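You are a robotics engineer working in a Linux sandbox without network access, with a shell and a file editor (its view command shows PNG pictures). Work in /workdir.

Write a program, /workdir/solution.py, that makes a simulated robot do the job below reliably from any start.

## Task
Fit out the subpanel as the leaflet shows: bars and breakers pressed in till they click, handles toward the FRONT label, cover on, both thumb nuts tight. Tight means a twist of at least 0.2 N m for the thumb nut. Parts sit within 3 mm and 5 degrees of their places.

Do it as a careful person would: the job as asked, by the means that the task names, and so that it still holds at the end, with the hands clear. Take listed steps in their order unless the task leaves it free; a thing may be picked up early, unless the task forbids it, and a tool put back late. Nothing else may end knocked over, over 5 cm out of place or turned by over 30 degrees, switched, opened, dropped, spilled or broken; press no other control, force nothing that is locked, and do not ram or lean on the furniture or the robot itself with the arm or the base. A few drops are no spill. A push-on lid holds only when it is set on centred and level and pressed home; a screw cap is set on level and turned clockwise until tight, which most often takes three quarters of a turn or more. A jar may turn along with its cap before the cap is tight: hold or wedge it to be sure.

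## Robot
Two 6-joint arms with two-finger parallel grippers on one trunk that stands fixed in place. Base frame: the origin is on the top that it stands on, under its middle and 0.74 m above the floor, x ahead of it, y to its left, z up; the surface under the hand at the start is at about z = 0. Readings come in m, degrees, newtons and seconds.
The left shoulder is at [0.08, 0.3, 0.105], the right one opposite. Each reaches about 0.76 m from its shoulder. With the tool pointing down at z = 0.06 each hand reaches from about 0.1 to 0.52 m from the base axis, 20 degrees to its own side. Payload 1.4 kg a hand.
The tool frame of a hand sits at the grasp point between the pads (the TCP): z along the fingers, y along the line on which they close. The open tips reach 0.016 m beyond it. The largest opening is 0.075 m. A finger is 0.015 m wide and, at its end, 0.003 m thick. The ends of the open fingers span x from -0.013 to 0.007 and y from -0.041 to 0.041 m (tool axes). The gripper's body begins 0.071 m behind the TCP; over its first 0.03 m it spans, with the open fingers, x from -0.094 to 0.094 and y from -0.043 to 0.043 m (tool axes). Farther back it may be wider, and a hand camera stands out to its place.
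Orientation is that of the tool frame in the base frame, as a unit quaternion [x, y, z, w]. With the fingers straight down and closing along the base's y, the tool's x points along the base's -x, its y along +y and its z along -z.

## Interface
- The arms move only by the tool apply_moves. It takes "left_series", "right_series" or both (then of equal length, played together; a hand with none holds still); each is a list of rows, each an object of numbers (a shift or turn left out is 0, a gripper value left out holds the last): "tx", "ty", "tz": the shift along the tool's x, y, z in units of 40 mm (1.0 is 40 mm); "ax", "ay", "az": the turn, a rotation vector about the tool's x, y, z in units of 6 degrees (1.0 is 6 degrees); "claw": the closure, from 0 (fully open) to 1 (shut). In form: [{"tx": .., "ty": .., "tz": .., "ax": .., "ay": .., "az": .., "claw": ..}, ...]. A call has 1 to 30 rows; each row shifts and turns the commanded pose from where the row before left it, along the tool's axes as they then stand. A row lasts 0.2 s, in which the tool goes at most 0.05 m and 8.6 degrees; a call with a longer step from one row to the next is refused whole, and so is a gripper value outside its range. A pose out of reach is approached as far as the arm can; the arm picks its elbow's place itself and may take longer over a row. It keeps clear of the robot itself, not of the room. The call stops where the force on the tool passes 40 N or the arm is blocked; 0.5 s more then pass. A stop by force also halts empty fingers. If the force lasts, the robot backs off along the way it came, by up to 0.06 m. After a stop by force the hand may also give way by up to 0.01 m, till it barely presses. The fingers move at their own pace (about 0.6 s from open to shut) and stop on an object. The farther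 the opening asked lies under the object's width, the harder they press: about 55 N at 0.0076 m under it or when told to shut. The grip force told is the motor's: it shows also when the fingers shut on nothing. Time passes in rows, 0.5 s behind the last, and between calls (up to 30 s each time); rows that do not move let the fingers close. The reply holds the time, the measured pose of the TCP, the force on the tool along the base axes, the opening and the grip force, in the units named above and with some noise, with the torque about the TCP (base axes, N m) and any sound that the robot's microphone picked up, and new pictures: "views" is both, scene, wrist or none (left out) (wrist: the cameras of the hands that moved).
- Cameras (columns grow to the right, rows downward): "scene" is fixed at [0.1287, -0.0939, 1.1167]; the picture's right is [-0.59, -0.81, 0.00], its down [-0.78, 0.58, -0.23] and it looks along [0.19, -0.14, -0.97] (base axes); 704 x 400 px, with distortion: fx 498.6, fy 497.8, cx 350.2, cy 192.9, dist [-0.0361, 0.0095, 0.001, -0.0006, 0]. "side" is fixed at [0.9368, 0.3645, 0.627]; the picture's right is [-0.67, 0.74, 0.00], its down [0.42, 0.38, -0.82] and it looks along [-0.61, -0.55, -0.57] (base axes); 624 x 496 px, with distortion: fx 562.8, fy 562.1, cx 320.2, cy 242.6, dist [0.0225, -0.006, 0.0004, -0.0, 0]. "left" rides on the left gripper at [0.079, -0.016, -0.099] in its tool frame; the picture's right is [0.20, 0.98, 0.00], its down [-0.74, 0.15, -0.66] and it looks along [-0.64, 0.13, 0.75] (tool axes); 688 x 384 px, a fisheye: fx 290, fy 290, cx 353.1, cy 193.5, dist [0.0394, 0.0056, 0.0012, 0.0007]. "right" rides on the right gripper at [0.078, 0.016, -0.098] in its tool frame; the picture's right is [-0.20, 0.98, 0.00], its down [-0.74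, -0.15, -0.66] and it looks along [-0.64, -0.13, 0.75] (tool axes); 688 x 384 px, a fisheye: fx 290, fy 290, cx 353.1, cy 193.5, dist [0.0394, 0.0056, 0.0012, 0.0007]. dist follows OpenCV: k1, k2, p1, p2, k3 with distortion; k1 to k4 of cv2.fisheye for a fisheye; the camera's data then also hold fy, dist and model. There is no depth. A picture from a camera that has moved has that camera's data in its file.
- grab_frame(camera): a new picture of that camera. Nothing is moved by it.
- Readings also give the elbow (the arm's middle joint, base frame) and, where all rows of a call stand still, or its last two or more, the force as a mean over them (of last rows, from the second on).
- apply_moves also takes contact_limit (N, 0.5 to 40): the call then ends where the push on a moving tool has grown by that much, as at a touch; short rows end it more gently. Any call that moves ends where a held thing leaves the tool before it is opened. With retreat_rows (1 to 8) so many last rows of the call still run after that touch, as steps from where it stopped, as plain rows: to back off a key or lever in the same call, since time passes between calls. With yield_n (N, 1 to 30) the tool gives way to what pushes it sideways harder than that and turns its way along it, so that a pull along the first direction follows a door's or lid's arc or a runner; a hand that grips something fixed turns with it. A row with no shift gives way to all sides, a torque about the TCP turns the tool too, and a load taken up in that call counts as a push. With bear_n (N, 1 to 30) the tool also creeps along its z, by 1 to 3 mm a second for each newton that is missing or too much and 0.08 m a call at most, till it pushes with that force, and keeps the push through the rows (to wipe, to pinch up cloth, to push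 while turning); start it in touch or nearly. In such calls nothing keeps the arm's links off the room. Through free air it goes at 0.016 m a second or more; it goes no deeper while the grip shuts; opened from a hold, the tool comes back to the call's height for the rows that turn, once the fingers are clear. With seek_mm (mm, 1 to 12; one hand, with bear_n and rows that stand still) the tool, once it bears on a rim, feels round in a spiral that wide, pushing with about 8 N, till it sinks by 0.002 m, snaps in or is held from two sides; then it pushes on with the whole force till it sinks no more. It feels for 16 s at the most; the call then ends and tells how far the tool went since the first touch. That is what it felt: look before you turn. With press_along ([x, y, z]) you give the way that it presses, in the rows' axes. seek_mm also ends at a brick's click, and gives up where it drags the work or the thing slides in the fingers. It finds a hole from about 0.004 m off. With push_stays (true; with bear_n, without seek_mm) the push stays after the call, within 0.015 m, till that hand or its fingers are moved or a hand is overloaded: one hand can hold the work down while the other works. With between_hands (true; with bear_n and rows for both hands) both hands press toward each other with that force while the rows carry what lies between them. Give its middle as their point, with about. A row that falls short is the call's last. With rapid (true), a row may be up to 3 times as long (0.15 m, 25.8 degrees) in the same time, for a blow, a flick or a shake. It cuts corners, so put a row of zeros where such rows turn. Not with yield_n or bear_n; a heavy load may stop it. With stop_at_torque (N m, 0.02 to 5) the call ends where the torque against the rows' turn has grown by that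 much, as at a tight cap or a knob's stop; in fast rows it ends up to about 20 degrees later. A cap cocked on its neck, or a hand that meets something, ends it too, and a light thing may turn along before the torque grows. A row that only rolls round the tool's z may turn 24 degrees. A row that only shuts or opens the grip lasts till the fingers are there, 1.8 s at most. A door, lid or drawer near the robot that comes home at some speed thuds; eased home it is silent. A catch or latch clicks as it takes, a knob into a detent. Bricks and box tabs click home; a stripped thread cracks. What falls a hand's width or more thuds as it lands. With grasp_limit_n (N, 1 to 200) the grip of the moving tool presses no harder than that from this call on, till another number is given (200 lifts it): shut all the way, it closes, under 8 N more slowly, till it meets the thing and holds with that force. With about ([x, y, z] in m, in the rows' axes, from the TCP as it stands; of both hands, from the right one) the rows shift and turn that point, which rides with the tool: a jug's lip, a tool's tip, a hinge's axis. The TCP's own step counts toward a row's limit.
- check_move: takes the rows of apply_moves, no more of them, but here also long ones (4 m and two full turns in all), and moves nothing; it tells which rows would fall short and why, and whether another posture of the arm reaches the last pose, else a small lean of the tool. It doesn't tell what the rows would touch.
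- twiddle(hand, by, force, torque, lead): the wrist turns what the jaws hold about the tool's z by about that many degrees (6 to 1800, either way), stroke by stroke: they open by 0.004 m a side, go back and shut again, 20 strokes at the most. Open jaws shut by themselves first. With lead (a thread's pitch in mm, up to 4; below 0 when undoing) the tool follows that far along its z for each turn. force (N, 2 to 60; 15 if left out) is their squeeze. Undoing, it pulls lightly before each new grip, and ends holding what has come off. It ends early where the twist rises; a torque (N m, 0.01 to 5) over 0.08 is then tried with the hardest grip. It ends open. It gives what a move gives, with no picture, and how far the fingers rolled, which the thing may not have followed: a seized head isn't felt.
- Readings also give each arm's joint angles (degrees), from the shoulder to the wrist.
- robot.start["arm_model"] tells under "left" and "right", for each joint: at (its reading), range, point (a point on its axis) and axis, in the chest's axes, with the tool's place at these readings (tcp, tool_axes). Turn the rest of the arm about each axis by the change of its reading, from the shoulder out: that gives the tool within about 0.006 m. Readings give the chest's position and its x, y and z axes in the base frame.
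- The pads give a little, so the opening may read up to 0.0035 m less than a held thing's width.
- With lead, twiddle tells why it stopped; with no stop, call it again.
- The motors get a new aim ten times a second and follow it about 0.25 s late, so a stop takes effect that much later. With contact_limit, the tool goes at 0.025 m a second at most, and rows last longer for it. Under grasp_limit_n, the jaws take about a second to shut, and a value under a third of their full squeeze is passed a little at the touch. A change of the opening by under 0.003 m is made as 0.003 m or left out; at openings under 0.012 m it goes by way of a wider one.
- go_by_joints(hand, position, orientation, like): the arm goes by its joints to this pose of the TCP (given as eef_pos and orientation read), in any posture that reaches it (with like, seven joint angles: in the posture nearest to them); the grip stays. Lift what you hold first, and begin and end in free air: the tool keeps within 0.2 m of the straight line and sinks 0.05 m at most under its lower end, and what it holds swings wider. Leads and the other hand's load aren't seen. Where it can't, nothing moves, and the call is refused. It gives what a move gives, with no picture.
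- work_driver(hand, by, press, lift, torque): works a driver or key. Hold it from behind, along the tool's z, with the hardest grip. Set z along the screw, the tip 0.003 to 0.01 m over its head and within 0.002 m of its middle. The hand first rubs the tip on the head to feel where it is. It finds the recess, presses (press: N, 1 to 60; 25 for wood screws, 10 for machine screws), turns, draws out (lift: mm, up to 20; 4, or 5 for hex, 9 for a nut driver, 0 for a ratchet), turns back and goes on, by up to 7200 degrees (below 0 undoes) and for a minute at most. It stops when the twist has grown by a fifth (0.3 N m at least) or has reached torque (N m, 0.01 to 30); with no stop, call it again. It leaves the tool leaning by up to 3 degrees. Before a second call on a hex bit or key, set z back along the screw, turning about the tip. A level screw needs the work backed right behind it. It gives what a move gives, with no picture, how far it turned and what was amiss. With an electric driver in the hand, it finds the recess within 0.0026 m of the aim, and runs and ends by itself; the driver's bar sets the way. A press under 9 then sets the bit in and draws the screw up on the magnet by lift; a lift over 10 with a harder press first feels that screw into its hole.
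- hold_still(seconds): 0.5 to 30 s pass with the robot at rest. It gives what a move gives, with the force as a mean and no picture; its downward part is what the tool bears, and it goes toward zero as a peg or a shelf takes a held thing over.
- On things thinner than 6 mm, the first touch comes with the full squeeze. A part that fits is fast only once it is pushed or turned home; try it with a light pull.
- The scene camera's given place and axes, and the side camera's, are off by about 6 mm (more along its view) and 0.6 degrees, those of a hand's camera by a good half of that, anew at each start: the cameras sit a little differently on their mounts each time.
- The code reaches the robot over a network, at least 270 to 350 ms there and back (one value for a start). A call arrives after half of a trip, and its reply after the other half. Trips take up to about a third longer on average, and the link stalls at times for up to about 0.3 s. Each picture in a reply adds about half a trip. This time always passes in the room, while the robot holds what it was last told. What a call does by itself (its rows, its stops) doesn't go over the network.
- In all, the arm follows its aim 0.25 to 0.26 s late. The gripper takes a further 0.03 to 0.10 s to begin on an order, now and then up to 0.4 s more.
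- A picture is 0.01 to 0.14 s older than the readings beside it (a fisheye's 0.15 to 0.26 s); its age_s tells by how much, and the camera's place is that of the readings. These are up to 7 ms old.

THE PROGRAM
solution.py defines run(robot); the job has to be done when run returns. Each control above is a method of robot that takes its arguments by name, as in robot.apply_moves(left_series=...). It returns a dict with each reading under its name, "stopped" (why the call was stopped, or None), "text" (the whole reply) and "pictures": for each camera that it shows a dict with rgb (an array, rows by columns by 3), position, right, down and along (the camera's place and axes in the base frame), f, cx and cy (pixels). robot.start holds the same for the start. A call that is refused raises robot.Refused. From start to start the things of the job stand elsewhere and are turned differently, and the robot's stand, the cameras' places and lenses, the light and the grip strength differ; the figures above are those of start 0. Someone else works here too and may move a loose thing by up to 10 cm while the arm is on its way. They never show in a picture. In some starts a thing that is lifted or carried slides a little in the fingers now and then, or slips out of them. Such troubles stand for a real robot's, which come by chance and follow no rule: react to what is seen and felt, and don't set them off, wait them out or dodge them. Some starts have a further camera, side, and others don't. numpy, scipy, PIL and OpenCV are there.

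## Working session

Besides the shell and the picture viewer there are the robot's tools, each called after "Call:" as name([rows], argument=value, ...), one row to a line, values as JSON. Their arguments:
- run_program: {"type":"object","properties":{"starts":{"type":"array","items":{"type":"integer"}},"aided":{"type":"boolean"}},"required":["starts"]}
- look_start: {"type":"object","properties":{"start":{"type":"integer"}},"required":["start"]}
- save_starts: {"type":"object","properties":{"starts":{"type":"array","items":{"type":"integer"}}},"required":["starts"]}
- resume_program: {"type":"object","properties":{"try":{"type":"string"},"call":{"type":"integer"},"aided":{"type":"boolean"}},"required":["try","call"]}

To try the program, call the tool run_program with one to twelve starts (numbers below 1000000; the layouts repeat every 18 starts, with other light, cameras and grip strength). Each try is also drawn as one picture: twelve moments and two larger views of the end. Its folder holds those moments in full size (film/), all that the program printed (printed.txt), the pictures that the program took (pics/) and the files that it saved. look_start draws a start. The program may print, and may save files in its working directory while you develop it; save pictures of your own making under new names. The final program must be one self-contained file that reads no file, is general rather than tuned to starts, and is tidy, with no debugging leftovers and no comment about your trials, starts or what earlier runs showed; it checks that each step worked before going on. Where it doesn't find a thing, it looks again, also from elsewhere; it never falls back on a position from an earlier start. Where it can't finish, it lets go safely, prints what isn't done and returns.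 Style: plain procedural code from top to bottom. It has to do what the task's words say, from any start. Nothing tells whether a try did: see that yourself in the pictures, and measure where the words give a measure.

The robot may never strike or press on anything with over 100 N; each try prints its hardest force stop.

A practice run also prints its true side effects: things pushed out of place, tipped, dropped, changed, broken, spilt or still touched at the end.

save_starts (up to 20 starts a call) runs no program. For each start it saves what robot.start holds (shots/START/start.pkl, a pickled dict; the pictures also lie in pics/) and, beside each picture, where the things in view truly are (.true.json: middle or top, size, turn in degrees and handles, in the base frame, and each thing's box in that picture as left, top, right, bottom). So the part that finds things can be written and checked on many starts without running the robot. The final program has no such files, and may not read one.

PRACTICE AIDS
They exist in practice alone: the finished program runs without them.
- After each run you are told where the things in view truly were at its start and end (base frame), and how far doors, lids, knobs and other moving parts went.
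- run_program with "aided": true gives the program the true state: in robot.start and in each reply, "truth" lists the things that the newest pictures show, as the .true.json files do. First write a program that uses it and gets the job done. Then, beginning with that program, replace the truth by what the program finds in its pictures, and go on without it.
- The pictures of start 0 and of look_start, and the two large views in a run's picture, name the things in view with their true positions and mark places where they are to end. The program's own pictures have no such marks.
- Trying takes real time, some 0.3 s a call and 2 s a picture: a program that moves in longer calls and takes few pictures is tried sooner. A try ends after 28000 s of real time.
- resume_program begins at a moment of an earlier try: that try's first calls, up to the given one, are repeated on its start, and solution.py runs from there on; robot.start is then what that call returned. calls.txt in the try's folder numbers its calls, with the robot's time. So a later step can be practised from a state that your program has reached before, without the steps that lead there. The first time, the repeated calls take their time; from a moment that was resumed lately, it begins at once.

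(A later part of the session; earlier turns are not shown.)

```bash
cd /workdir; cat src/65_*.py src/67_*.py
```

```text
# ---------------------------------------------------------------- finding things

POLE = np.array([-0.02, 0.0])


def stances_for(kind):
    """The poses in which a thing can rest on the table, the usual ones first."""
    turns = [np.eye(4)]
    if kind in PAINT:
        turns += [spin(Y, 90), spin(Y, -90), spin(X, 90), spin(X, -90)]
    elif kind in BARS:
        turns += [spin(X, 90), spin(X, 180), spin(Y, 90), spin(Y, -90)]
    elif kind == "nut":
        turns += [spin(X, 180), spin(Y, 90)]
    corners = [transform(turn, SHAPES[kind]["points"]) for turn in turns]
    return [shift(*-(c.max(0) + c.min(0))[:2] / 2, -c[:, Z].min()) @ turn for turn, c in zip(turns, corners)]


def levelled(pose, stance):
    """The pose flat on the table, in this stance, that is nearest to a pose."""
    level = pose @ inv(stance)
    return shift(*level[:2, 3]) @ spin(Z, np.degrees(np.arctan2(level[1, 0], level[0, 0]))) @ stance


def is_round(kind, pose):
    """Whether a thing that rests so looks the same however it is turned on the table."""
    return kind == "nut" and abs(pose[Z, Z]) > 0.7


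STANCES = {kind: stances_for(kind) for kind in SHAPES}


def misfit(seen, colour):
    """From 0 to 1: how unlike a colour, in light or shade, are the colours seen (relative to the table's)."""
    wanted = np.asarray(colour, np.float32) / np.float32(TABLE)
    light, wanted_light = seen.mean(-1, keepdims=True), wanted.mean(-1, keepdims=True)
    tint, wanted_tint = (seen - light) / (light + 0.15), (wanted - wanted_light) / (wanted_light + 0.15)
    share = (tint * wanted_tint).sum(-1, keepdims=True) / ((wanted_tint ** 2).sum(-1, keepdims=True) + 1e-6)
    off_tint = norm(tint - np.clip(share, 0.55, 1.3) * wanted_tint, axis=-1)
    lighter = np.log((light + 0.1) / (wanted_light + 0.1))
    off_light = np.maximum(-lighter - 0.65, (lighter - 0.25) * (wanted_light < 0.5))[..., 0]
    return np.clip(np.maximum((off_tint - 0.08) / 0.22, off_light / 0.3), 0, 1)


def robot_spheres(camera):
    """Centres, in the camera's frame, and radii of spheres that cover the robot, save the camera's own hand."""
    spheres = [(*POLE, 0.02, 0.065)]
    for hand, arm in arms.items():
        chain = [link[:3, 3] for link in arm["parent"]["pose"] @ np.array(links(hand, arm["joints"]))]
        spheres += [(x, 0.3 * SIDE[hand] + y, 0, 0.035) for x in (0.025, 0.06) for y in np.linspace(-0.09, 0.09, 7)]
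        joints = [chain[0] * (1, 1, 0), *chain[1:5]][:4 if camera["parent"] is arm else 5]
        spheres += [(*p, 0.06) for a, b in zip(joints, joints[1:]) for p in np.linspace(a, b, 7)]
        if camera["parent"] is not arm:
            spheres += [(*p, 0.025) for p in transform(where(arm), hand_points(hand, arm["width"])[::2])]
    spheres = np.array(spheres)
    centres = transform(inv(where(camera)), spheres[:, :3])
    outside = norm(centres, axis=1) > 1.2 * spheres[:, 3]
    return centres[outside], spheres[outside, 3]


def compare(picture, camera, without=()):
    """Set a picture against what is known: for each pixel, its colour and how far that is unexplained."""
    height, width = picture["rgb"].shape[:2]
    pixels = np.stack(np.meshgrid(np.arange(width), np.arange(height)), -1).reshape(-1, 2).astype(float)
    rays, scene, eye = sight_lines(picture, pixels), scenery(camera, without), where(camera)
    depth, body, _, colour, _ = cast(scene, rays)
    places = transform(eye, rays * depth[:, None])
    shown = in_picture(picture, pixels, 1) & (np.abs(places[:, :2] - (0.4, 0)) < (0.5, 0.85)).all(1) & (body != 0) & (body != 1)
    for sphere in zip(*robot_spheres(camera)):
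        shown &= ~passes_near(rays, sphere[0][None], sphere[1])[:, 0]
    colours = cv2.GaussianBlur(picture["rgb"].astype(np.float32), (0, 0), 0.7).reshape(-1, 3)
    bare = colours[shown & (body < 0) & (np.abs(places[:, :2] - (0.3, 0)) < (0.25, 0.4)).all(1)]
    bare = bare if len(bare) > 500 else colours
    low, high = np.quantile(bare.sum(1), (0.5, 0.85))
    seen = colours / np.median(bare[(bare.sum(1) >= low) & (bare.sum(1) <= high)], 0)
    odd = misfit(seen, colour * np.where(body < 0, 1.15, 1)[:, None]) * shown
    return {"picture": picture, "camera": camera, "scene": scene, "eye": eye, "size": (height, width), "pixels": pixels,
            "rays": rays, "depth": depth, "body": body, "places": places, "shown": shown, "seen": seen, "odd": odd,
            "grain": max(1.5, 0.0035 * picture["f"] / eye[Z, 3]), "merits": {}}


def top_view(shape, stance):
    """Some points of a shape that show from above, their colours, and a ring round it at its foot and top."""
    corners = transform(stance, shape["points"])
    spots = np.random.default_rng(0).uniform(corners.min(0), corners.max(0), (1500, 3))
    eye = shift(z=3.0) @ DOWN
    rays = transform(inv(eye), spots)
    rays /= norm(rays, axis=1, keepdims=True)
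    coarse = {"shape": assemble([s for s in shape["solids"] if s["radius"] > 0.006])}
    depth, body, _, colour, _ = cast({"table": inv(eye), "bodies": [(coarse, inv(eye) @ stance)]}, rays)
    chosen = []
    for paint in np.unique(colour[body == 0], axis=0):
        alike = np.flatnonzero((body == 0) & (colour == paint).all(1))
        chosen += list(alike[:round(np.sqrt(len(alike)) * 0.8)])
    points = transform(eye, rays[chosen] * depth[chosen, None])
    border = np.array([(x, y) for x in (-1, -0.5, 0, 0.5, 1) for y in (-1, -0.5, 0, 0.5, 1) if 0.5 < abs(x * y) + max(abs(x), abs(y)) < 2])
    border = border[np.abs(border).max(1) == 1] * (corners.max(0)[:2] + 0.006)
    rings = [np.c_[border, np.full(len(border), z)] for z in (0, np.median(points[:, Z]))]
    return np.concatenate([points, *rings]), colour[chosen]


def pixel_numbers(view, points):
    """Where points of the base frame fall in a view's arrays; the corner pixel stands for all outside."""
    pixels = np.rint(project(view["picture"], transform(inv(view["eye"]), points))).astype(int)
    return np.where(in_picture(view["picture"], pixels, 1), pixels @ (1, view["size"][1]), 0)


def free_of_solids(view, margin):
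    """Which pixels lie more than a margin from every known thing and from every patch of plainly odd colour."""
    taken = ((view["body"] >= 0) | (view["odd"] > 0.9) | ~view["shown"]).reshape(view["size"]).astype(np.uint8)
    taken = cv2.morphologyEx(taken, cv2.MORPH_OPEN, np.ones((int(2 * view["grain"]) | 1,) * 2))
    return cv2.dilate(taken, np.ones((int(2 * margin) | 1,) * 2)) == 0


def busy(view):
    """From 0 to 1 for each pixel on the open table: how much fine detail it has."""
    light, grain = view["seen"].mean(1).reshape(view["size"]).astype(np.float32), view["grain"]
    soft = cv2.GaussianBlur(light, (0, 0), grain)
    detail = cv2.GaussianBlur(np.abs(light - soft) / (soft + 0.1), (0, 0), grain / 2)
    return (np.clip(detail / 0.06, 0, 1) * free_of_solids(view, 2 * grain)).ravel()


def silvery(view):
    """From 0 to 1 for each pixel on the open table: how clearly it is in a narrow streak that is bluer than around."""
    colours, grain = 150 * view["seen"].reshape(*view["size"], 3).astype(np.float32), view["grain"]
    blue = cv2.GaussianBlur(blueness(colours), (0, 0), grain / 3) * free_of_solids(view, 3)
    blue -= cv2.morphologyEx(blue, cv2.MORPH_OPEN, np.ones((int(7 * grain) | 1,) * 2))
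    return (np.clip((blue - 0.01) / 0.03, 0, 1) * free_of_solids(view, 3)).ravel()


def merit(view, colour):
    """For each pixel, how much speaks for a new surface of this colour there."""
    colour = tuple(colour)
    if colour not in view["merits"]:
        news = 0.2 * busy(view) + 0.9 * silvery(view) if colour == SILVER else view["odd"]
        view["merits"][colour] = (news - 1.6 * misfit(view["seen"], colour)) * view["shown"]
    return view["merits"][colour]


def rough_scores(view, guess, poses):
    """How well the colours seen suit a guess's top view at each of these poses: 1 at best."""
    points, colours = guess["top"]
    numbers = pixel_numbers(view, transform(poses, points).reshape(-1, 3)).reshape(len(poses), -1).T
    inside = sum(merit(view, colour)[row] for colour, row in zip(colours, numbers))
    around = np.maximum(merit(view, guess["main colour"])[numbers[len(colours):]], 0).reshape(2, -1, len(poses))
    return inside / len(guess["telling"]) - 0.8 * around.min(0).mean(0)


def guesses_for(view, kind, shape, stance, places):
    """The places and turns at which a thing in this stance might lie, judged by colour alone."""
    points, colours = top_view(shape, stance)
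    telling = np.flatnonzero((misfit(colours / TABLE, TABLE) > 0.5) | (kind == "silver") & (colours == SILVER).all(1))
    anchor = telling[norm(points[telling, :2], axis=1).argmin()]
    guess = {"kind": kind, "shape": shape, "stance": stance, "top": (points, colours), "telling": telling,
             "main colour": np.median(colours[telling], 0)}
    anchors = np.c_[places, np.full(len(places), points[anchor, Z])]
    places = places[merit(view, colours[anchor])[pixel_numbers(view, anchors)] > 0.4]
    if not len(places):
        return []
    count = 1 if is_round(kind, stance) else 72 if shape["radius"] > 0.1 else 36
    turns = spin(Z, np.arange(count) * 360 / count) @ shift(*-points[anchor, :2])
    scores = np.array([rough_scores(view, guess, shift(*places.T) @ turn) for turn in turns])
    guesses = []
    for quarter in np.array_split(np.arange(count), min(count, 4)):
        best, turn = scores[quarter].max(0), quarter[scores[quarter].argmax(0)]
        for _ in range(14):
            i = best.argmax()
            if best[i] > 0.25:
                guesses.append({**guess, "pose": shift(*places[i]) @ turns[turn[i]], "score": best[i]})
                best[norm(places - places[i], axis=1) < 0.02] = 0
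    return guesses


def cover_up(view, shape, pose):
    """The pixels at which a shape with this pose in the camera would show, with its depth and colour there."""
    near = np.flatnonzero(passes_near(view["rays"], transform(pose, shape["middle"])[None], shape["radius"])[:, 0])
    depth, body, part, colour, normal = cast({**view["scene"], "bodies": [({"shape": shape}, pose)]}, view["rays"][near])
    colour[shape["radii"][part] * view["picture"]["f"] < 3 * depth] = shape["solids"][0]["colour"]
    colour[(colour == SILVER).all(1) & (normal @ view["scene"]["table"][:3, Z] < 0.7)] = TABLE
    shows = (body == 0) & (depth < view["depth"][near]) & view["shown"][near]
    return near[shows], depth[shows], colour[shows], shows.sum() / max((body == 0).sum(), 1)


def try_guess(view, guess):
    """Fit a guess's edges, then reckon how much of the picture it explains. None if too little of it shows."""
    pose = guess["pose"] @ guess["stance"]
    turn = 0.01 if is_round(guess["kind"], pose) else 3 if guess["shape"]["radius"] > 0.1 else 6
    prior = on_table(pose, 3.5, turn) + spread(1.5, 1.5, 1.5, 0.7, 0.7, 0.7)
    fit = fit_pose(view["picture"], view["scene"], guess, inv(view["eye"]) @ pose, prior)
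    if not fit:
        return None
    pixels, depth, colour, share = cover_up(view, guess["shape"], fit["pose"])
    if share < 0.65:
        return None
    wrong = misfit(view["seen"][pixels], colour)
    gains, telling = view["odd"][pixels] - wrong, misfit(colour / TABLE, TABLE)
    if guess["kind"] == "silver":
        telling = (colour == SILVER).all(1)
        gains = telling * (1.6 * np.maximum(merit(view, SILVER)[pixels], 0) - 0.6)
    return {**guess, **fit, "pixels": pixels, "depth": depth, "wrong": wrong, "gain": gains.sum(), "telling": telling.sum()}


def times_refuted(kind, pose):
    return sum(other == kind and norm(place - pose[:2, 3]) < 0.03 for other, place in room["refuted"])


def is_convincing(view, found):
    """Whether a find fits well enough, the better the odder its stance, and stands clear of the known things."""
    shape, pose = found["shape"], levelled(view["eye"] @ found["pose"], found["stance"])
    needed = {"enclosure": 0.42, "cover": 0.55, "silver": 0.45}.get(found["kind"], 0.66) + 0.12 * (likelihood(found) == 0)
    needed += 0.05 * times_refuted(found["kind"], pose)
    if found["kind"] in ("enclosure", "cover"):
        coloured = found["wrong"].mean() < 0.35
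    else:
        coloured = found["gain"] > 0.4 * found["telling"]
    core = 0.7 * shape["points"] + 0.3 * shape["middle"]
    under = map_things()[cells(transform(pose, core))]
    return found["support"] > needed and coloured and np.mean(under > 0.004) < 0.25


def identify(view, kind, pose):
    """Breakers differ only on top: the colour, and the turn from this pose in the camera, that suit the picture best."""
    options = [(kind, 0)] + [(other, turn) for other in sorted(set(wanted_kinds())) for turn in (0, 180)
                             if kind in PAINT and family(other) == family(kind)]
    gains = []
    for other, turn in options:
        pixels, _, colour, _ = cover_up(view, SHAPES[other], pose @ spin(Z, turn))
        gains.append((view["odd"][pixels] - misfit(view["seen"][pixels], colour)).sum())
    gains[0] += 5 + 0.002 * len(pixels)
    return options[np.argmax(gains)]


def adopt(view, found):
    """Add a find to the known things, set flat on the table, and mark its pixels as explained."""
    kind, turn = identify(view, found["kind"], found["pose"])
    pose = levelled(view["eye"] @ found["pose"], found["stance"]) @ spin(Z, turn)
    thing = next((t for t in things if t["kind"] == kind and t["lost"] and not t["seated"]), None)
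    if thing is None:
        thing = new_frame(None, pose, MODEL_ERROR, kind=kind, shape=SHAPES[kind], lost=True, seated=False, failures=[])
        things.append(thing)
    reset_frame(thing, None, pose, on_table(pose, 8, 0.01 if is_round(kind, pose) else 3))
    thing["fallen"] = False
    for other in things:
        other["lost"] &= other is not thing and not (other["parent"] is thing and other["seated"])
    room["ground"].append(pose[:2, 3])
    sight(view["picture"], view["camera"], thing)
    view["scene"] = scenery(view["camera"])
    for key, values in (("odd", found["wrong"]), ("depth", found["depth"]), ("body", len(things) + 1)):
        view[key][found["pixels"]] = values
    view["merits"] = {}
    return thing


def loose_parts():
    return [t for t in things if not t["lost"] and not t["seated"] and t["kind"] != "enclosure"]


def family(kind):
    """The narrow breakers differ in little but their handles' colour, so one may be taken for another."""
    return "breaker" if kind in PAINT and kind != "green" else kind


def wanted_kinds():
    return [seat["kind"] for seat in seats if not seat["part"]]


def missing_kinds():
    """The kinds of which something may yet have to be found."""
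    known, wanted = [family(part["kind"]) for part in loose_parts()], wanted_kinds()
    short = {kind for kind in wanted if known.count(family(kind)) < [*map(family, wanted)].count(family(kind))}
    return sorted(short) + ["enclosure"] * (not enclosure())


def enclosure():
    return next((t for t in things if t["kind"] == "enclosure" and not t["lost"]), None)


def places_around(middle, reach, step):
    spans = [np.arange(m - r, m + r, step) for m, r in zip(middle, np.broadcast_to(reach, 2))]
    return np.stack(np.meshgrid(*spans), -1).reshape(-1, 2)


def likelihood(guess):
    """Parts mostly stand upright, sometimes lie on a side, and only seldom rest otherwise."""
    x, y, z = np.round(guess["stance"][Z, :3])
    on_side = x if guess["kind"] in PAINT else y * (guess["kind"] in BARS)
    return 1.0 if z > 0 else 0.5 * abs(on_side)


def may_rest(kind, stance):
    """Whether a stance is worth looking for: the odd ones once a part was lost, a bar on end only if it was left so."""
    lost = [where(thing) for thing in things if thing["lost"] and thing["kind"] == kind]
    if kind in BARS and abs(stance[Z, X]) > 0.9:
        return any(pose[Z, :3] @ stance[Z, :3] > 0.9 for pose in lost)
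    return bool(lost) or len(room["in vain"]) > 20 or likelihood({"kind": kind, "stance": stance}) > 0


def all_guesses(view, kinds, places):
    return [guess for kind in sorted(set(kinds)) for stance in STANCES[kind] if may_rest(kind, stance)
            for guess in guesses_for(view, kind, SHAPES[kind], stance, places)]


def promise(guess):
    return guess["score"] + 0.5 * likelihood(guess)


def find(view, kinds, places):
    """Look among these places for missing things of these kinds, the plainest first."""
    guesses = all_guesses(view, set(kinds) & set(missing_kinds()), places)
    for _ in range(20):
        guesses = sorted((g for g in guesses if g["kind"] in missing_kinds() and g["score"] > 0.25), key=promise, reverse=True)
        if not guesses:
            return
        reach = 0.4 * guesses[0]["shape"]["radius"] + 0.006
        near = [g for g in guesses if norm(g["pose"][:2, 3] - guesses[0]["pose"][:2, 3]) < reach]
        rivals = [g for k, g in enumerate(near) if sum(other["stance"] is g["stance"] for other in near[:k]) < 2][:8]
        guesses = [g for g in guesses if not any(g is rival for rival in rivals)]
        finds = [found for found in (try_guess(view, rival) for rival in rivals) if found]
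        size = max([len(found["pixels"]) for found in finds], default=1)
        best = max(finds, key=lambda f: f["gain"] / size + f["support"] + 0.2 * likelihood(f), default=None)
        if best and is_convincing(view, best):
            adopt(view, best)
            for guess in guesses:
                guess["score"] = rough_scores(view, guess, guess["pose"][None])[0]
# ---------------------------------------------------------------- finding a part that has fallen onto other things
# It may lie in any pose, so many poses are tried, and improved, against several views at once.

def aspect(picture, shape, turn, random):
    """How a shape looks when turned so: points on its faces, with colour and area, and points on its edges."""
    distance = 0.15 + 2 * shape["radius"]
    pose = shift(z=distance) @ turn @ shift(*-shape["middle"])
    frame, background = {"shape": shape}, {"table": shift(z=9.0) @ DOWN, "bodies": []}
    rays = np.c_[random.uniform(-1, 1, (2500, 2)) * shape["radius"], np.full(2500, distance)]
    rays /= norm(rays, axis=1, keepdims=True)
    depth, body, _, colour, _ = cast({**background, "bodies": [(frame, pose)]}, rays)
    hits = np.flatnonzero(body == 0)
    share = (colour[hits, :1] == colour[hits, 0]).sum(1) ** 0.5
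    chosen = random.choice(len(hits), 48, p=1 / share / (1 / share).sum())
    areas = share[chosen] / share[chosen].sum() * 4 * len(hits) / len(rays)
    chosen, edges = hits[chosen], outline(picture, background, frame, pose, 1.5)
    rim = random.choice(len(edges["points"]), 64, len(edges["points"]) < 64)
    return {"way": turn[Z, :3], "faces": transform(inv(pose), rays[chosen] * depth[chosen, None]), "areas": areas,
            "colours": colour[chosen], "edges": edges["points"][rim], "across": edges["across"][rim] @ turn[:2, :3],
            "length": len(edges["points"]) * 1.5 * distance / picture["f"] / shape["radius"]}


def aspects_of(picture, shape):
    """The aspects of a shape from all round, with its colours numbered. Areas and lengths go by its radius."""
    random, steps = np.random.default_rng(0), np.arange(0.5, 160)
    turns = spin(X, np.degrees(np.arccos(1 - steps / 80))) @ spin(Z, 137.5 * steps)
    every = [aspect(picture, shape, turn, random) for turn in turns]
    aspects = {key: np.array([one[key] for one in every]) for key in every[0]}
    palette, numbers = np.unique(aspects["colours"].reshape(-1, 3), axis=0, return_inverse=True)
    return {**aspects, "palette": palette, "colours": numbers.reshape(len(turns), -1), "shape": shape}


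def blurred(view, palette, blur):
    """A view with the merit of each colour, and the slope of the brightness, at every pixel and at this blur."""
    merits = [(view["odd"] - 1.6 * misfit(view["seen"], colour)) * view["shown"] for colour in palette]
    merits = [cv2.GaussianBlur(np.float32(sharp).reshape(view["size"]), (0, 0), blur / 2).ravel() for sharp in merits]
    slopes = colour_slopes({"rgb": view["picture"]["rgb"]}, blur).reshape(-1, 2, 4)[..., :3].sum(-1)
    return {**view, "merits": np.array(merits), "slopes": slopes}


def meet_view(view, points):
    """The pixels of points given in the camera's frame, their numbers in the view, and which of them would show."""
    pixels = project(view["picture"], points)
    numbers = np.where(in_picture(view["picture"], pixels, 1), np.rint(pixels).astype(int) @ (1, view["size"][1]), 0)
    return pixels, numbers, view["shown"][numbers] & (norm(points, axis=-1) < view["depth"][numbers] + 0.004)


def agreement(view, aspects, poses):
    """For each pose of a part: how far its colours explain a blurred view, and its edges are found there."""
    poses = inv(view["eye"]) @ poses
    ways = np.einsum("ki,kij->kj", transform(poses, [aspects["shape"]["middle"]])[:, 0], poses[:, :3, :3])
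    k = (ways @ aspects["way"].T).argmax(1)
    _, numbers, shows = meet_view(view, transform(poses, aspects["faces"][k]))
    explained = (view["merits"][aspects["colours"][k], numbers] * shows * aspects["areas"][k]).sum(1)
    pixels, numbers, shows = meet_view(view, transform(poses, aspects["edges"][k]))
    across = project(view["picture"], transform(poses, aspects["edges"][k] + 0.001 * aspects["across"][k])) - pixels
    slopes = view["slopes"][numbers]
    sharpness = np.abs((slopes * across).sum(-1)) / (norm(across, axis=-1) + 1e-9)
    found = np.minimum(sharpness / 0.3, 1) * (sharpness / (norm(slopes, axis=-1) + 1e-9)) ** 4
    return explained + ((0.14 * found - 0.04) * shows).mean(1) * aspects["length"][k]


def pose_scores(views, aspects, poses):
    return np.concatenate([np.mean([agreement(view, aspects, some) for view in views], 0)
                           for some in np.array_split(poses, len(poses) // 1000 + 1)])


def random_turns(random, sigmas):
    """Pure turns, each by a random rotation vector of about this size in degrees."""
    turns = np.tile(np.eye(4), (len(sigmas), 1, 1))
    turns[:, :3, :3] = Rotation.from_rotvec(random.normal(size=(len(sigmas), 3)) * sigmas, degrees=True).as_matrix()
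    return turns


def first_poses(views, aspects, part, place, random):
    """Poses around a place that rest on what is known there.

    Some are any way round, with the part's most telling colour where the views show it; some are much as it last was.
    """
    colour = PAINT.get(part["kind"], part["shape"]["solids"][0]["colour"])
    spots = places_around(place, 0.14, 0.004)
    spots = np.concatenate([np.c_[spots, np.full(len(spots), z)] for z in np.arange(0.002, 0.12, 0.004)])
    votes = np.zeros(len(spots))
    for view in views:
        _, numbers, shows = meet_view(view, transform(inv(view["eye"]), spots))
        votes += np.maximum(blurred(view, [colour], 3)["merits"][0, numbers], -0.3) * shows
    spots, marks = spots[np.argsort(-votes)], aspects["faces"][(aspects["palette"][aspects["colours"]] == colour).all(-1)]
    points, heights = random.choice(aspects["faces"].reshape(-1, 3), 150), map_things()
    lowest, highest, poses = -widen(-heights, 0.004), widen(heights, 0.008), []
    for _ in range(20):
        marked = (shift(*spots[(600 * random.random(2000) ** 2).astype(int)].T)
                  @ random_turns(random, np.full((2000, 3), 500)) @ shift(*-random.choice(marks, 2000).T))
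        poses += [marked[(headroom(lowest, marked, points) > -0.007) & (headroom(highest, marked, points) < 0.008)]]
        moves = shift(*(place - where(part)[:2, 3] + 0.05 * random.normal(size=(400, 2))).T)
        poses += [moves @ where(part) @ random_turns(random, np.tile((18, 8, 15), (400, 1)))]
        poses[-1][:, Z, 3] -= headroom(heights, poses[-1], points)
    return np.concatenate(poses)


def likeliest_pose(views, part, place):
    """The pose of a lost part, around a place, that suits the views best; and its score."""
    random, shape = np.random.default_rng(len(room["refuted"])), part["shape"]
    aspects = aspects_of(views[-1]["picture"], shape)
    poses = first_poses(views, aspects, part, place, random)
    for count, variants, rounds, blur in ((400, 8, 4, 5), (130, 12, 6, 3), (40, 20, 8, 2), (10, 40, 10, 1.3)):
        soft = [blurred(view, aspects["palette"], blur) for view in views]
        poses = poses[np.argsort(-pose_scores(soft, aspects, poses))[:count]]
        for _ in range(rounds):
            sizes = 0.0012 * blur * random.random((count * variants, 1)) * (random.random((count * variants, 6)) < 0.5)
            sizes[::variants] = 0
            pivots = shift(*random.choice(shape["points"], len(sizes)).T)
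            turns = pivots @ random_turns(random, np.degrees(sizes[:, 3:] / shape["radius"])) @ inv(pivots)
            tries = np.repeat(poses, variants, 0) @ shift(*random.normal(0, sizes[:, :3]).T) @ turns
            scores = pose_scores(soft, aspects, tries).reshape(count, variants)
            poses = tries[np.arange(count) * variants + scores.argmax(1)]
    return poses[scores.max(1).argmax()], scores.max()
```

```bash
cd /workdir; cat src/70_*.py src/55_*.py src/60_*.py
```

```text
# ---------------------------------------------------------------- surveying the table

PARKED = np.array([130.0, 10.0, 78.0, 65.0, 0.0, 0.0])
UNSEEN_HEIGHT = 0.15


def parked_joints(arm):
    return PARKED * (SIDE[arm["hand"]], 1, 1, 1, 1, 1)


def is_parked(arm):
    return np.abs(arm["joints"] - parked_joints(arm)).max() < 15


def park(robot, arm):
    """Fold an arm up and swing it aside, out of the other's way and out of the scene camera's sight."""
    if not is_parked(arm):
        travel(robot, arm, tool_at(arm, parked_joints(arm)))


def take_turn(robot, arm):
    """Clear the table for one arm."""
    for other in arms.values():
        if other is not arm:
            park(robot, other)


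def map_feet():
    """The heights of the robot's own fixed parts: the camera's mast and the arms' feet."""
    feet = [pillar(POLE, 0.058, 0.11), pillar(POLE - (0.01, 0), 0.03, 0.6)]
    for hand in SIDE:
        feet += [pillar(shoulder(hand)[:2], 0.03, 0.14),
                 box((0, 90), 300 * SIDE[hand] + np.array([-105, 105]), (0, 12), BLACK)["points"]]
    return draw_blocks(feet)


def off_table(spots, shown, bare):
    """Which columns of the map lie beyond the table's ends: from where a broad strip shows no table, outward."""
    shown = shown & (np.abs(spots[..., X] - 0.2) < 0.25)
    floor = ((shown.sum(0) * CELL > 0.2) & ((shown & bare).sum(0) < 0.25 * shown.sum(0)))[None].astype(np.uint8)
    floor = cv2.morphologyEx(floor, cv2.MORPH_OPEN, np.ones((1, round(0.07 / CELL)), np.uint8))[0] > 0
    y = spots[0, :, Y]
    return (y < y[floor & (y < 0)].max(initial=-1) + 0.03) | (y > y[floor & (y > 0)].min(initial=1) - 0.03)


def map_clutter(view):
    """Heights to keep above: over what the scene picture shows but no known thing explains."""
    spots = MAP_CORNER + CELL * np.stack(np.indices(MAP_SIZE), -1)
    numbers = pixel_numbers(view, np.pad(spots, ((0, 0), (0, 0), (0, 1))))
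    shown, known = view["shown"][numbers], (view["body"] >= 0)[numbers]
    bare = known | (misfit(view["seen"], np.multiply(TABLE, 1.3)) < 0.3)[numbers]
    odd = (np.maximum(view["odd"], busy(view))[numbers] > 0.75) & (spots[..., X] > 0.07)
    odd &= (widen(known.astype(np.uint8), 0.014) == 0) & ~off_table(spots, shown, bare)
    _, pieces, sizes, _ = cv2.connectedComponentsWithStats(odd.astype(np.uint8))
    areas = sizes[:, cv2.CC_STAT_AREA] * CELL ** 2
    shadows = np.isin(np.arange(len(areas)), pieces[widen(known.astype(np.uint8), 0.02) > 0]) & (not missing_kinds())
    odd &= (areas > np.where(shadows, 12e-4, 1.5e-4))[pieces]
    solid_parts = 1 - widen(1 - widen(odd.astype(np.uint8), 0.026), 0.026)
    inward = cv2.distanceTransform(solid_parts, cv2.DIST_L2, 3) * CELL
    heights = np.minimum(0.09 + 1.5 * inward, 0.3) * solid_parts
    heights = np.maximum(heights, ~shown * np.select([spots[..., X] > 0.25, spots[..., X] > 0.15], [UNSEEN_HEIGHT, 0.035]))
    room["fixed"] = np.maximum(heights, map_feet()).astype(np.float32)
    _, _, sizes, middles = cv2.connectedComponentsWithStats(solid_parts)
    view["specks"] = MAP_CORNER + CELL * middles[sizes[:, 2:4].max(1) * CELL < 0.13, ::-1]


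def overview(robot):
    """Park both arms and take in the whole table from the scene camera."""
    for arm in arms.values():
        park(robot, arm)
    picture = robot.grab_frame(camera="scene")["pictures"]["scene"]
    for thing in things:
        fit = not thing["lost"] and sight(picture, cameras["scene"], thing)
        if thing is enclosure() and not (fit and fit["good"]) and "cover" not in missing_kinds():
            lose(thing)
    view = compare(picture, cameras["scene"])
    find(view, ["enclosure"], places_around((0.35, 0), (0.3, 0.65), 0.01))
    find(view, ["cover"], places_around((0.35, 0), (0.3, 0.65), 0.005))
    map_clutter(view)
    return view


def viewpoint(arm, place, roll):
    """A clear pose of the tool that aims at a place from about a hand's length, as upright as can be; or None."""
    points = load_points(arm, 0.075)
    outward = place[:2] - shoulder(arm["hand"])[:2]
    heading = spin(Z, np.degrees(np.arctan2(outward[1], outward[0])))
    leans, turns, gaps = (a.ravel() for a in np.meshgrid(np.arange(0.0, 56, 4), (0, -30, 30, -60, 60), (0.11, 0.14, 0.18)))
    poses = shift(*place[:2], 0.02) @ heading @ spin(Y, -leans) @ spin(Z, roll + turns) @ DOWN @ shift(z=-gaps)
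    joints = joints_for(arm, poses)
    clear = headroom(widen(height_map(), 0.025), poses, points) > 0.015
    clear &= self_clearance(arm, joints, points) > 0.02
    cost = np.where(clear & (room_in_joints(joints) > 2), leans + np.abs(turns) / 3 + 200 * gaps, np.inf)
    return poses[cost.argmin()] if np.isfinite(cost.min()) else None


def visit(robot, arm, place, roll):
    """Take a picture of a place with a hand's camera; None if the arm can't get there."""
    pose = viewpoint(arm, place, roll)
    if pose is None or find_way(arm, pose) is None:
        return None
    take_turn(robot, arm)
    travel(robot, arm, pose, claw=None if arm["holds"] else 0.0)
    return look(robot, arm)[0]


def view_of(robot, place, roll):
    """A view of a place from the camera of the nearest hand that can get there, or None."""
    for arm in sorted(arms.values(), key=lambda a: norm(place - shoulder(a["hand"])[:2])):
        picture = visit(robot, arm, place, roll)
        if picture:
            return compare(picture, cameras[arm["hand"]])
    return None


def inspect(robot, place, roll):
    """Look for missing things on the table around a place."""
    view = view_of(robot, place, roll)
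    if view:
        find(view, missing_kinds(), places_around(place, 0.15, 0.004))


def recover(robot, whole, part, place):
    """Look from all sides for a lost part that may lie on or against other things around a place."""
    for _ in range(2):
        keep_above(place, 0.15)
        views = [whole]
        for view in filter(None, (view_of(robot, place, roll) for roll in (0, 70, -70, 130, -130))):
            views.append({key: view[key] for key in ("picture", "eye", "size", "shown", "depth", "seen", "odd")})
        pose, score = likeliest_pose(views, part, place)
        if len(views) > 2 and score > 0.5 + 0.1 * times_refuted(part["kind"], pose):
            reset_frame(part, None, pose, spread(2, 2, 2, 3, 3, 3))
            part.update(lost=False, fallen=True)
        if not part["lost"] or norm(pose[:2, 3] - place) < 0.04:
            return
        place = pose[:2, 3]


def calibrate(robot):
    """Let each arm see the enclosure from three sides, which tells the filter how that arm errs."""
    for hand, arm in arms.items():
        for along, roll in ((0.1, 0), (0.05, 60), (0.12, -60)):
            visit(robot, arm, transform(where(enclosure()), (-SIDE[hand] * along, 0, 0)), roll)


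def list_leads(view, comb):
    """Places worth a look, the likeliest first, each with the kind expected there or None.

    They are where the scene picture suggests a missing thing, where one was lost and, to comb the table, everywhere.
    """
    middle = where(enclosure())[:2, 3] if enclosure() else np.array([0.3, -0.1])
    guesses = all_guesses(view, missing_kinds(), places_around((0.33, 0), (0.28, 0.7), 0.005))
    last_seen = [(where(t)[:2, 3], t["kind"]) for t in things if t["lost"] and not t["seated"]]
    leads = [(g["pose"][:2, 3], g["kind"], g["score"]) for g in guesses]
    leads += [(place, None, 1.0) for place in view["specks"]] + [(place, kind, 0.2) for place, kind in last_seen]
    if comb:
        leads += [(place, None, 0.8 * ~view["shown"][pixel_numbers(view, [[*place, 0.0]])[0]])
                  for place in places_around(middle + (0.05, 0.06), (0.19, 0.42), 0.125)]
    doubts = [3 * max(norm(place - middle), 0.33) - score - any(norm(place - p) < 0.13 for p, _ in last_seen)
              + 0.5 * sum(norm(place - p) < 0.07 for p in room["in vain"]) for place, _, score in leads]
    return [leads[k][:2] for k in np.argsort(doubts)]


def survey(robot):
    """Find whatever is missing: follow the scene camera's leads with a hand's camera, then comb the table."""
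    for part in loose_parts():
        part["lost"] = not is_held(part) and part["kind"] not in wanted_kinds()
    view = overview(robot)
    if enclosure() and not room["calibrated"]:
        calibrate(robot)
        room["calibrated"] = True
    for attempt, roll in enumerate((0, 60, -60)):
        if not missing_kinds():
            break
        visited = []
        for place, kind in list_leads(view, comb=attempt > 0):
            missing, known = missing_kinds(), [where(part)[:2, 3] for part in loose_parts()]
            fresh = all(norm(place - p) > 0.07 for p in visited) and all(norm(place - p) > 0.03 for p in known)
            if fresh and len(visited) < 10 + 8 * attempt and (kind in missing if kind else missing):
                inspect(robot, place, roll)
                visited.append(place)
                if len(loose_parts()) == len(known) and missing_kinds() == missing:
                    room["in vain"].append(place)
        for part in things:
            if part["lost"] and not part["seated"] and part["kind"] in missing_kinds() and enclosure():
                inside = transform(where(enclosure()), (0.18 * attempt - 0.27, 0, 0))
                recover(robot, view, part, (inside if attempt else where(part)[:3, 3])[:2])
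        view = overview(robot)
    room["surveyed"] = True


# ---------------------------------------------------------------- moving

UNLOADED = np.zeros(6)
DOWNWARD = np.array([0, 0, -1.0, 0, 0, 0])


class Setback(Exception):
    """A step did not go as planned."""


def claw_for(width):
    return float(np.clip(1 - width / 0.075, 0, 1))


def keep_above(place, radius):
    """Leave room for a stray part around a place till the table has been surveyed again."""
    room.update(fixed=np.maximum(room["fixed"], draw_blocks([pillar(place, radius, 0.1)])), surveyed=False)


def lose(thing):
    """Give up a thing's place."""
    keep_above(where(thing)[:2, 3], 0.13 + thing["shape"]["radius"])
    for other in things:
        other["lost"] |= other is thing or other["parent"] is thing
    for arm in arms.values():
        if arm["holds"] is thing:
            arm["holds"] = None
            reset_frame(thing, None, where(thing), MODEL_ERROR)


def follow(arm, reply):
    """Take in a reply. Where the robot has dropped the pose that it was told, aim on from where it stands."""
    take_readings(reply)
    if reply["stopped"]:
        arm.update(aim=read_tool(reply, arm["hand"]), adrift=True)
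    elif "out of reach" in reply["text"]:
        arm.update(aim=forward(arm["hand"], arm["joints"] + arm["sag"]), adrift=True)
    for sound in re.findall("snap|click|pop", " ".join(re.findall("heard:.*", reply["text"]))):
        arm["latched"] = sound != "pop"
    if arm["holds"] and arm["width"] < 0.5 * arm["grasp"]["width"]:
        lose(arm["holds"])
        raise Setback("a part has slipped out of the fingers")


def send(robot, arm, aims, claw=None, still=0, **options):
    """Command the tool through these poses, one row each. Returns the last reply."""
    rows = []
    for aim in [*aims, *[aims[-1] if len(aims) else arm["aim"]] * still]:
        twist = to_twist(inv(arm["aim"]) @ aim)
        rows.append(dict(zip(("tx", "ty", "tz", "ax", "ay", "az"),
                             map(float, np.r_[twist[:3] / 0.04, np.degrees(twist[3:]) / 6]))))
        arm["aim"] = aim
    if claw is not None:
        rows[0]["claw"] = claw
    while rows:
        now, rows = rows[:30], rows[30:]
        reply = robot.apply_moves(**{arm["hand"] + "_series": now}, **options)
        follow(arm, reply)
        if reply["stopped"] or "out of reach" in reply["text"]:
            break
    return reply


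def paced(arm, commands, step):
    """Poses for joint commands, spaced evenly by at most a step a row and eased at both ends."""
    start = inverse(arm["hand"], arm["aim"])
    path = np.r_[[start if np.isfinite(start).all() else arm["joints"]], commands]
    path = np.concatenate([path[:1]] + [np.linspace(a, b, int(np.abs(b - a).max() / 3) + 2)[1:]
                                        for a, b in zip(path, path[1:])])
    poses = forward(arm["hand"], path)
    moves = np.array([apart(a, b) for a, b in zip(poses, poses[1:])])
    length = np.r_[0, np.cumsum(np.maximum(moves[:, 0] / step, moves[:, 1] / min(7.5, 400 * step)) + 1e-9)]
    strides = np.r_[0.5, np.ones(int(length[-1])), 0.5, 0.2]
    marks = np.cumsum(strides) / strides.sum() * length[-1]
    return forward(arm["hand"], np.array([np.interp(marks, length, column) for column in path.T]).T)


def move(robot, arm, way, step=0.035, load=None, **options):
    """Take the joints through these readings, making up for their sag and friction.

    With load (force and torque about the TCP in base axes, one or one for each reading) the tool bears on what
    it touches. Without, it is in free air, and how far it falls short is remembered as sag.
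    """
    way = np.atleast_2d(way)
    if not np.isfinite(way).all():
        raise Setback("a pose is out of reach")
    heading = np.clip(np.diff(np.r_[[arm["joints"]], way], axis=0) / 0.04, -1, 1)
    commands = way + arm["sag"] + STICTION * heading
    if load is not None:
        commands = commands + load @ jacobian(arm["hand"], way[-1]) / STIFFNESS
    commands = np.clip(commands, JOINT_LOW + (0, 0, 15, 0, 0, 0) + 0.3, JOINT_HIGH - 0.3)
    reply = send(robot, arm, paced(arm, commands, step), **options)
    if load is None and not reply["stopped"]:
        miss = commands[-1] - STICTION * heading[-1] - arm["sag"] - arm["joints"]
        arm["sag"] = np.clip(arm["sag"] + miss * np.abs(heading[-1]) * (np.abs(miss).max() < 5), -5, 5)
        arm["adrift"] |= np.abs(miss).max() > 2.5
    return reply


def glide(robot, arm, goal, step=0.012, **options):
    """Move the tool straight to a pose."""
    way = joints_for(arm, between(where(arm), goal))
    if room_in_joints(way[-1]) < -2:
        raise Setback("a pose is out of reach")
    return move(robot, arm, way[np.isfinite(way).all(1)], step, **options)


def lift(robot, arm, rise, **options):
    """Raise the tool straight up, leaning it only as far as the joints demand."""
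    here = where(arm)
    way = [raised(arm, here, height) for height in np.linspace(0, rise, int(rise / 0.012) + 2)[1:]]
    return move(robot, arm, [joints for joints in way if joints is not None] or arm["joints"], 0.015, **options)


def realign(robot, arm):
    """Tell an arm in free air its aim outright, since a stop leaves that aim known only roughly."""
    aim = arm["aim"]
    try:
        reply = robot.go_by_joints(hand=arm["hand"], position=aim[:3, 3].tolist(), like=list(arm["told"]),
                                   orientation=Rotation.from_matrix(aim[:3, :3]).as_quat().tolist())
    except robot.Refused:
        return
    arm["adrift"] = False
    follow(arm, reply)
    arm["sag"] = np.clip(np.nan_to_num(inverse(arm["hand"], aim) - arm["joints"]), -2, 2)


def travel(robot, arm, goal, rise=0.0, **options):
    """Take the tool to a pose, or to so much above it, by a way that is clear of everything."""
    if arm["adrift"]:
        realign(robot, arm)
    way = find_way(arm, goal, rise)
    if way is None:
        raise Setback("no clear way was found")
    reply = move(robot, arm, way, **options)
    if reply["stopped"]:
        raise Setback("the arm was stopped on its way: " + str(reply["stopped"]))
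    if apart(where(arm), tool_at(arm, way[-1]))[0] > 0.04:
        raise Setback("the arm did not get to where it was sent")
    return reply


def slack_of(thing):
    """How far a thing may have slid, in the fingers or on what it rests on, since it was last seen."""
    if is_held(thing):
        return about_tcp(thing["pose"], 3, 0.3, 3, 1, 6, 1)
    turn = 0.01 if is_round(thing["kind"], where(thing)) else 0.25 / thing["shape"]["radius"]
    return on_table(where(thing), 4, turn) + spread(1, 1, 1.5, turn / 4, turn / 4, 0.01)


def is_central(thing, camera):
    """Whether a thing lies well within a hand camera's view."""
    x, y, z = transform(relative(thing, camera)[0], thing["shape"]["middle"])
    return abs(x) < 1.3 * z + thing["shape"]["radius"] / 3 and abs(y) < 0.6 * z + thing["shape"]["radius"] / 3


def look(robot, arm, wanted=()):
    """Take a picture with the hand's camera and learn from all that it shows. Returns it and the wanted fits."""
    picture = send(robot, arm, [], still=1, views="wrist")["pictures"][arm["hand"]]
    camera = cameras[arm["hand"]]
    if not arm["holds"] and arm["width"] > 0.01:
        sight(picture, camera, arm)
    fits = [sight(picture, camera, thing, slack_of(thing)) for thing in wanted]
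    fits = [fit if not fit or fit["good"] else sight(picture, camera, thing, 12 * slack_of(thing))
            for thing, fit in zip(wanted, fits)]
    others = [t for t in things if not t["lost"] and not any(t is w for w in wanted) and is_central(t, camera)]
    for thing in sorted(others, key=lambda t: norm(relative(t, camera)[0][:3, 3]) / t["shape"]["radius"])[:4 - len(wanted)]:
        sight(picture, camera, thing)
    return picture, fits


# ---------------------------------------------------------------- grasps and seats

FINGERTIP = 0.0156
BARS = ("brass", "silver")


def depths_inside(shape, points):
    """How deep each point lies in a shape; negative outside."""
    return np.max([-(points @ s["planes"][:, :3].T + s["planes"][:, 3]).max(-1) for s in shape["solids"]], 0)


def grasps_about(kind, pinch, width, tilts, depths, final=-1):
    """Grasps that close along the y axis of a frame in the part, tilted about it, each as deep as it may go.

    Those tilted by no more than final will do to set the part into its seat.
    """
    grasps, opening = [], min(width + 0.017, 0.075)
    fingers = hand_points("right", opening)
    for tilt, flip in itertools.product(tilts, (0, 180)):
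        for depth in depths if abs(tilt) < 20 or kind in PAINT else depths[-1:]:
            pose = pinch @ spin(Y, tilt) @ spin(Z, flip) @ DOWN @ shift(z=depth / 1000 - FINGERTIP)
            if depths_inside(SHAPES[kind], transform(pose, fingers)).max() < -0.0019:
                grasps.append({"pose": pose, "width": width, "opening": opening, "final": abs(tilt) <= final,
                               "steep": abs(tilt) > 15})
                break
    return grasps


def grasps_for(kind):
    steep = [s * t for s in (-1, 1) for t in (10, 20, 30, 36, 42, 48, 55)]
    if kind in PAINT:
        width = 2 * SHAPES[kind]["points"][:, X].max()
        nose = grasps_about(kind, shift(z=0.0505), 0.044, [0, *steep, -70, 70, -90, 90], (8, 7, 6, 5, 4), 0)
        for grasp in nose[:2]:  # higher and off the middle, so that the fingers' flare clears the next breaker
            grasp["pose"] = grasp["pose"] @ shift(0.0035, 0, -0.0015)
        flanks = grasps_about(kind, shift(z=0.03) @ spin(Z, 90), width, range(-180, 180, 45), (6,))
        for s, (y, height) in itertools.product((-1, 1), ((0.014, 0.056), (0.0315, 0.04), (-0.0315, 0.04))):
            pinch = shift(s * (width / 2 - 0.0118), y, height / 2) @ spin(X, 90) @ spin(Y, s * 90)
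            flanks += grasps_about(kind, pinch, height, (0, -25, 25), (5,))
        return nose + flanks
    if kind == "nut":
        return (grasps_about(kind, shift(z=0.01), 0.025, (0, -12, 12, -24, 24, -48, 48, -90, 90), (5, 3), 0)
                + grasps_about(kind, shift(z=0.01), 0.025, (-138, 138, 180), (0,)))
    if kind == "cover":
        return [grasp for y in (-0.0585, 0.0585)
                for grasp in grasps_about(kind, shift(0, y, 0.011), 0.012, (0,), (5,), 0)]
    return (grasps_about(kind, shift(z=0.009), 0.01, [0, *steep, -140, 140, 180], (4, 2), 30)
            + grasps_about(kind, shift(0.0055, 0, 0.0082) @ spin(X, 90), 0.0165,
                           [side + t for side in (0, 180) for t in (0, *steep)], (3, 0)))


def list_seats():
    """Where each part belongs in the enclosure, in the order of the leaflet's steps."""
    places = [("brass", 0, shift(-0.03, -0.062, 0.0302)), ("silver", 0, shift(0.03, 0.062, 0.0302))]
    slots = 0
    for colour in BREAKER_ROW:
        wide = 2 if colour == "green" else 1
        places.append((colour, 1, shift((slots + wide / 2 - 6) * SLOT_PITCH / 1000, 0, 0.01)))
        slots += wide
    places += [("cover", 2, shift(z=0.052)), ("nut", 3, shift(-0.15, -0.064, 0.055)), ("nut", 3, shift(0.15, 0.064, 0.055))]
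    return [{"kind": kind, "step": step, "pose": pose, "part": None, "done": False, "failures": []}
            for kind, step, pose in places]


GRASPS = {kind: [{**grasp, "number": number} for number, grasp in enumerate(grasps_for(kind))]
          for kind in SHAPES if kind != "enclosure"}
```

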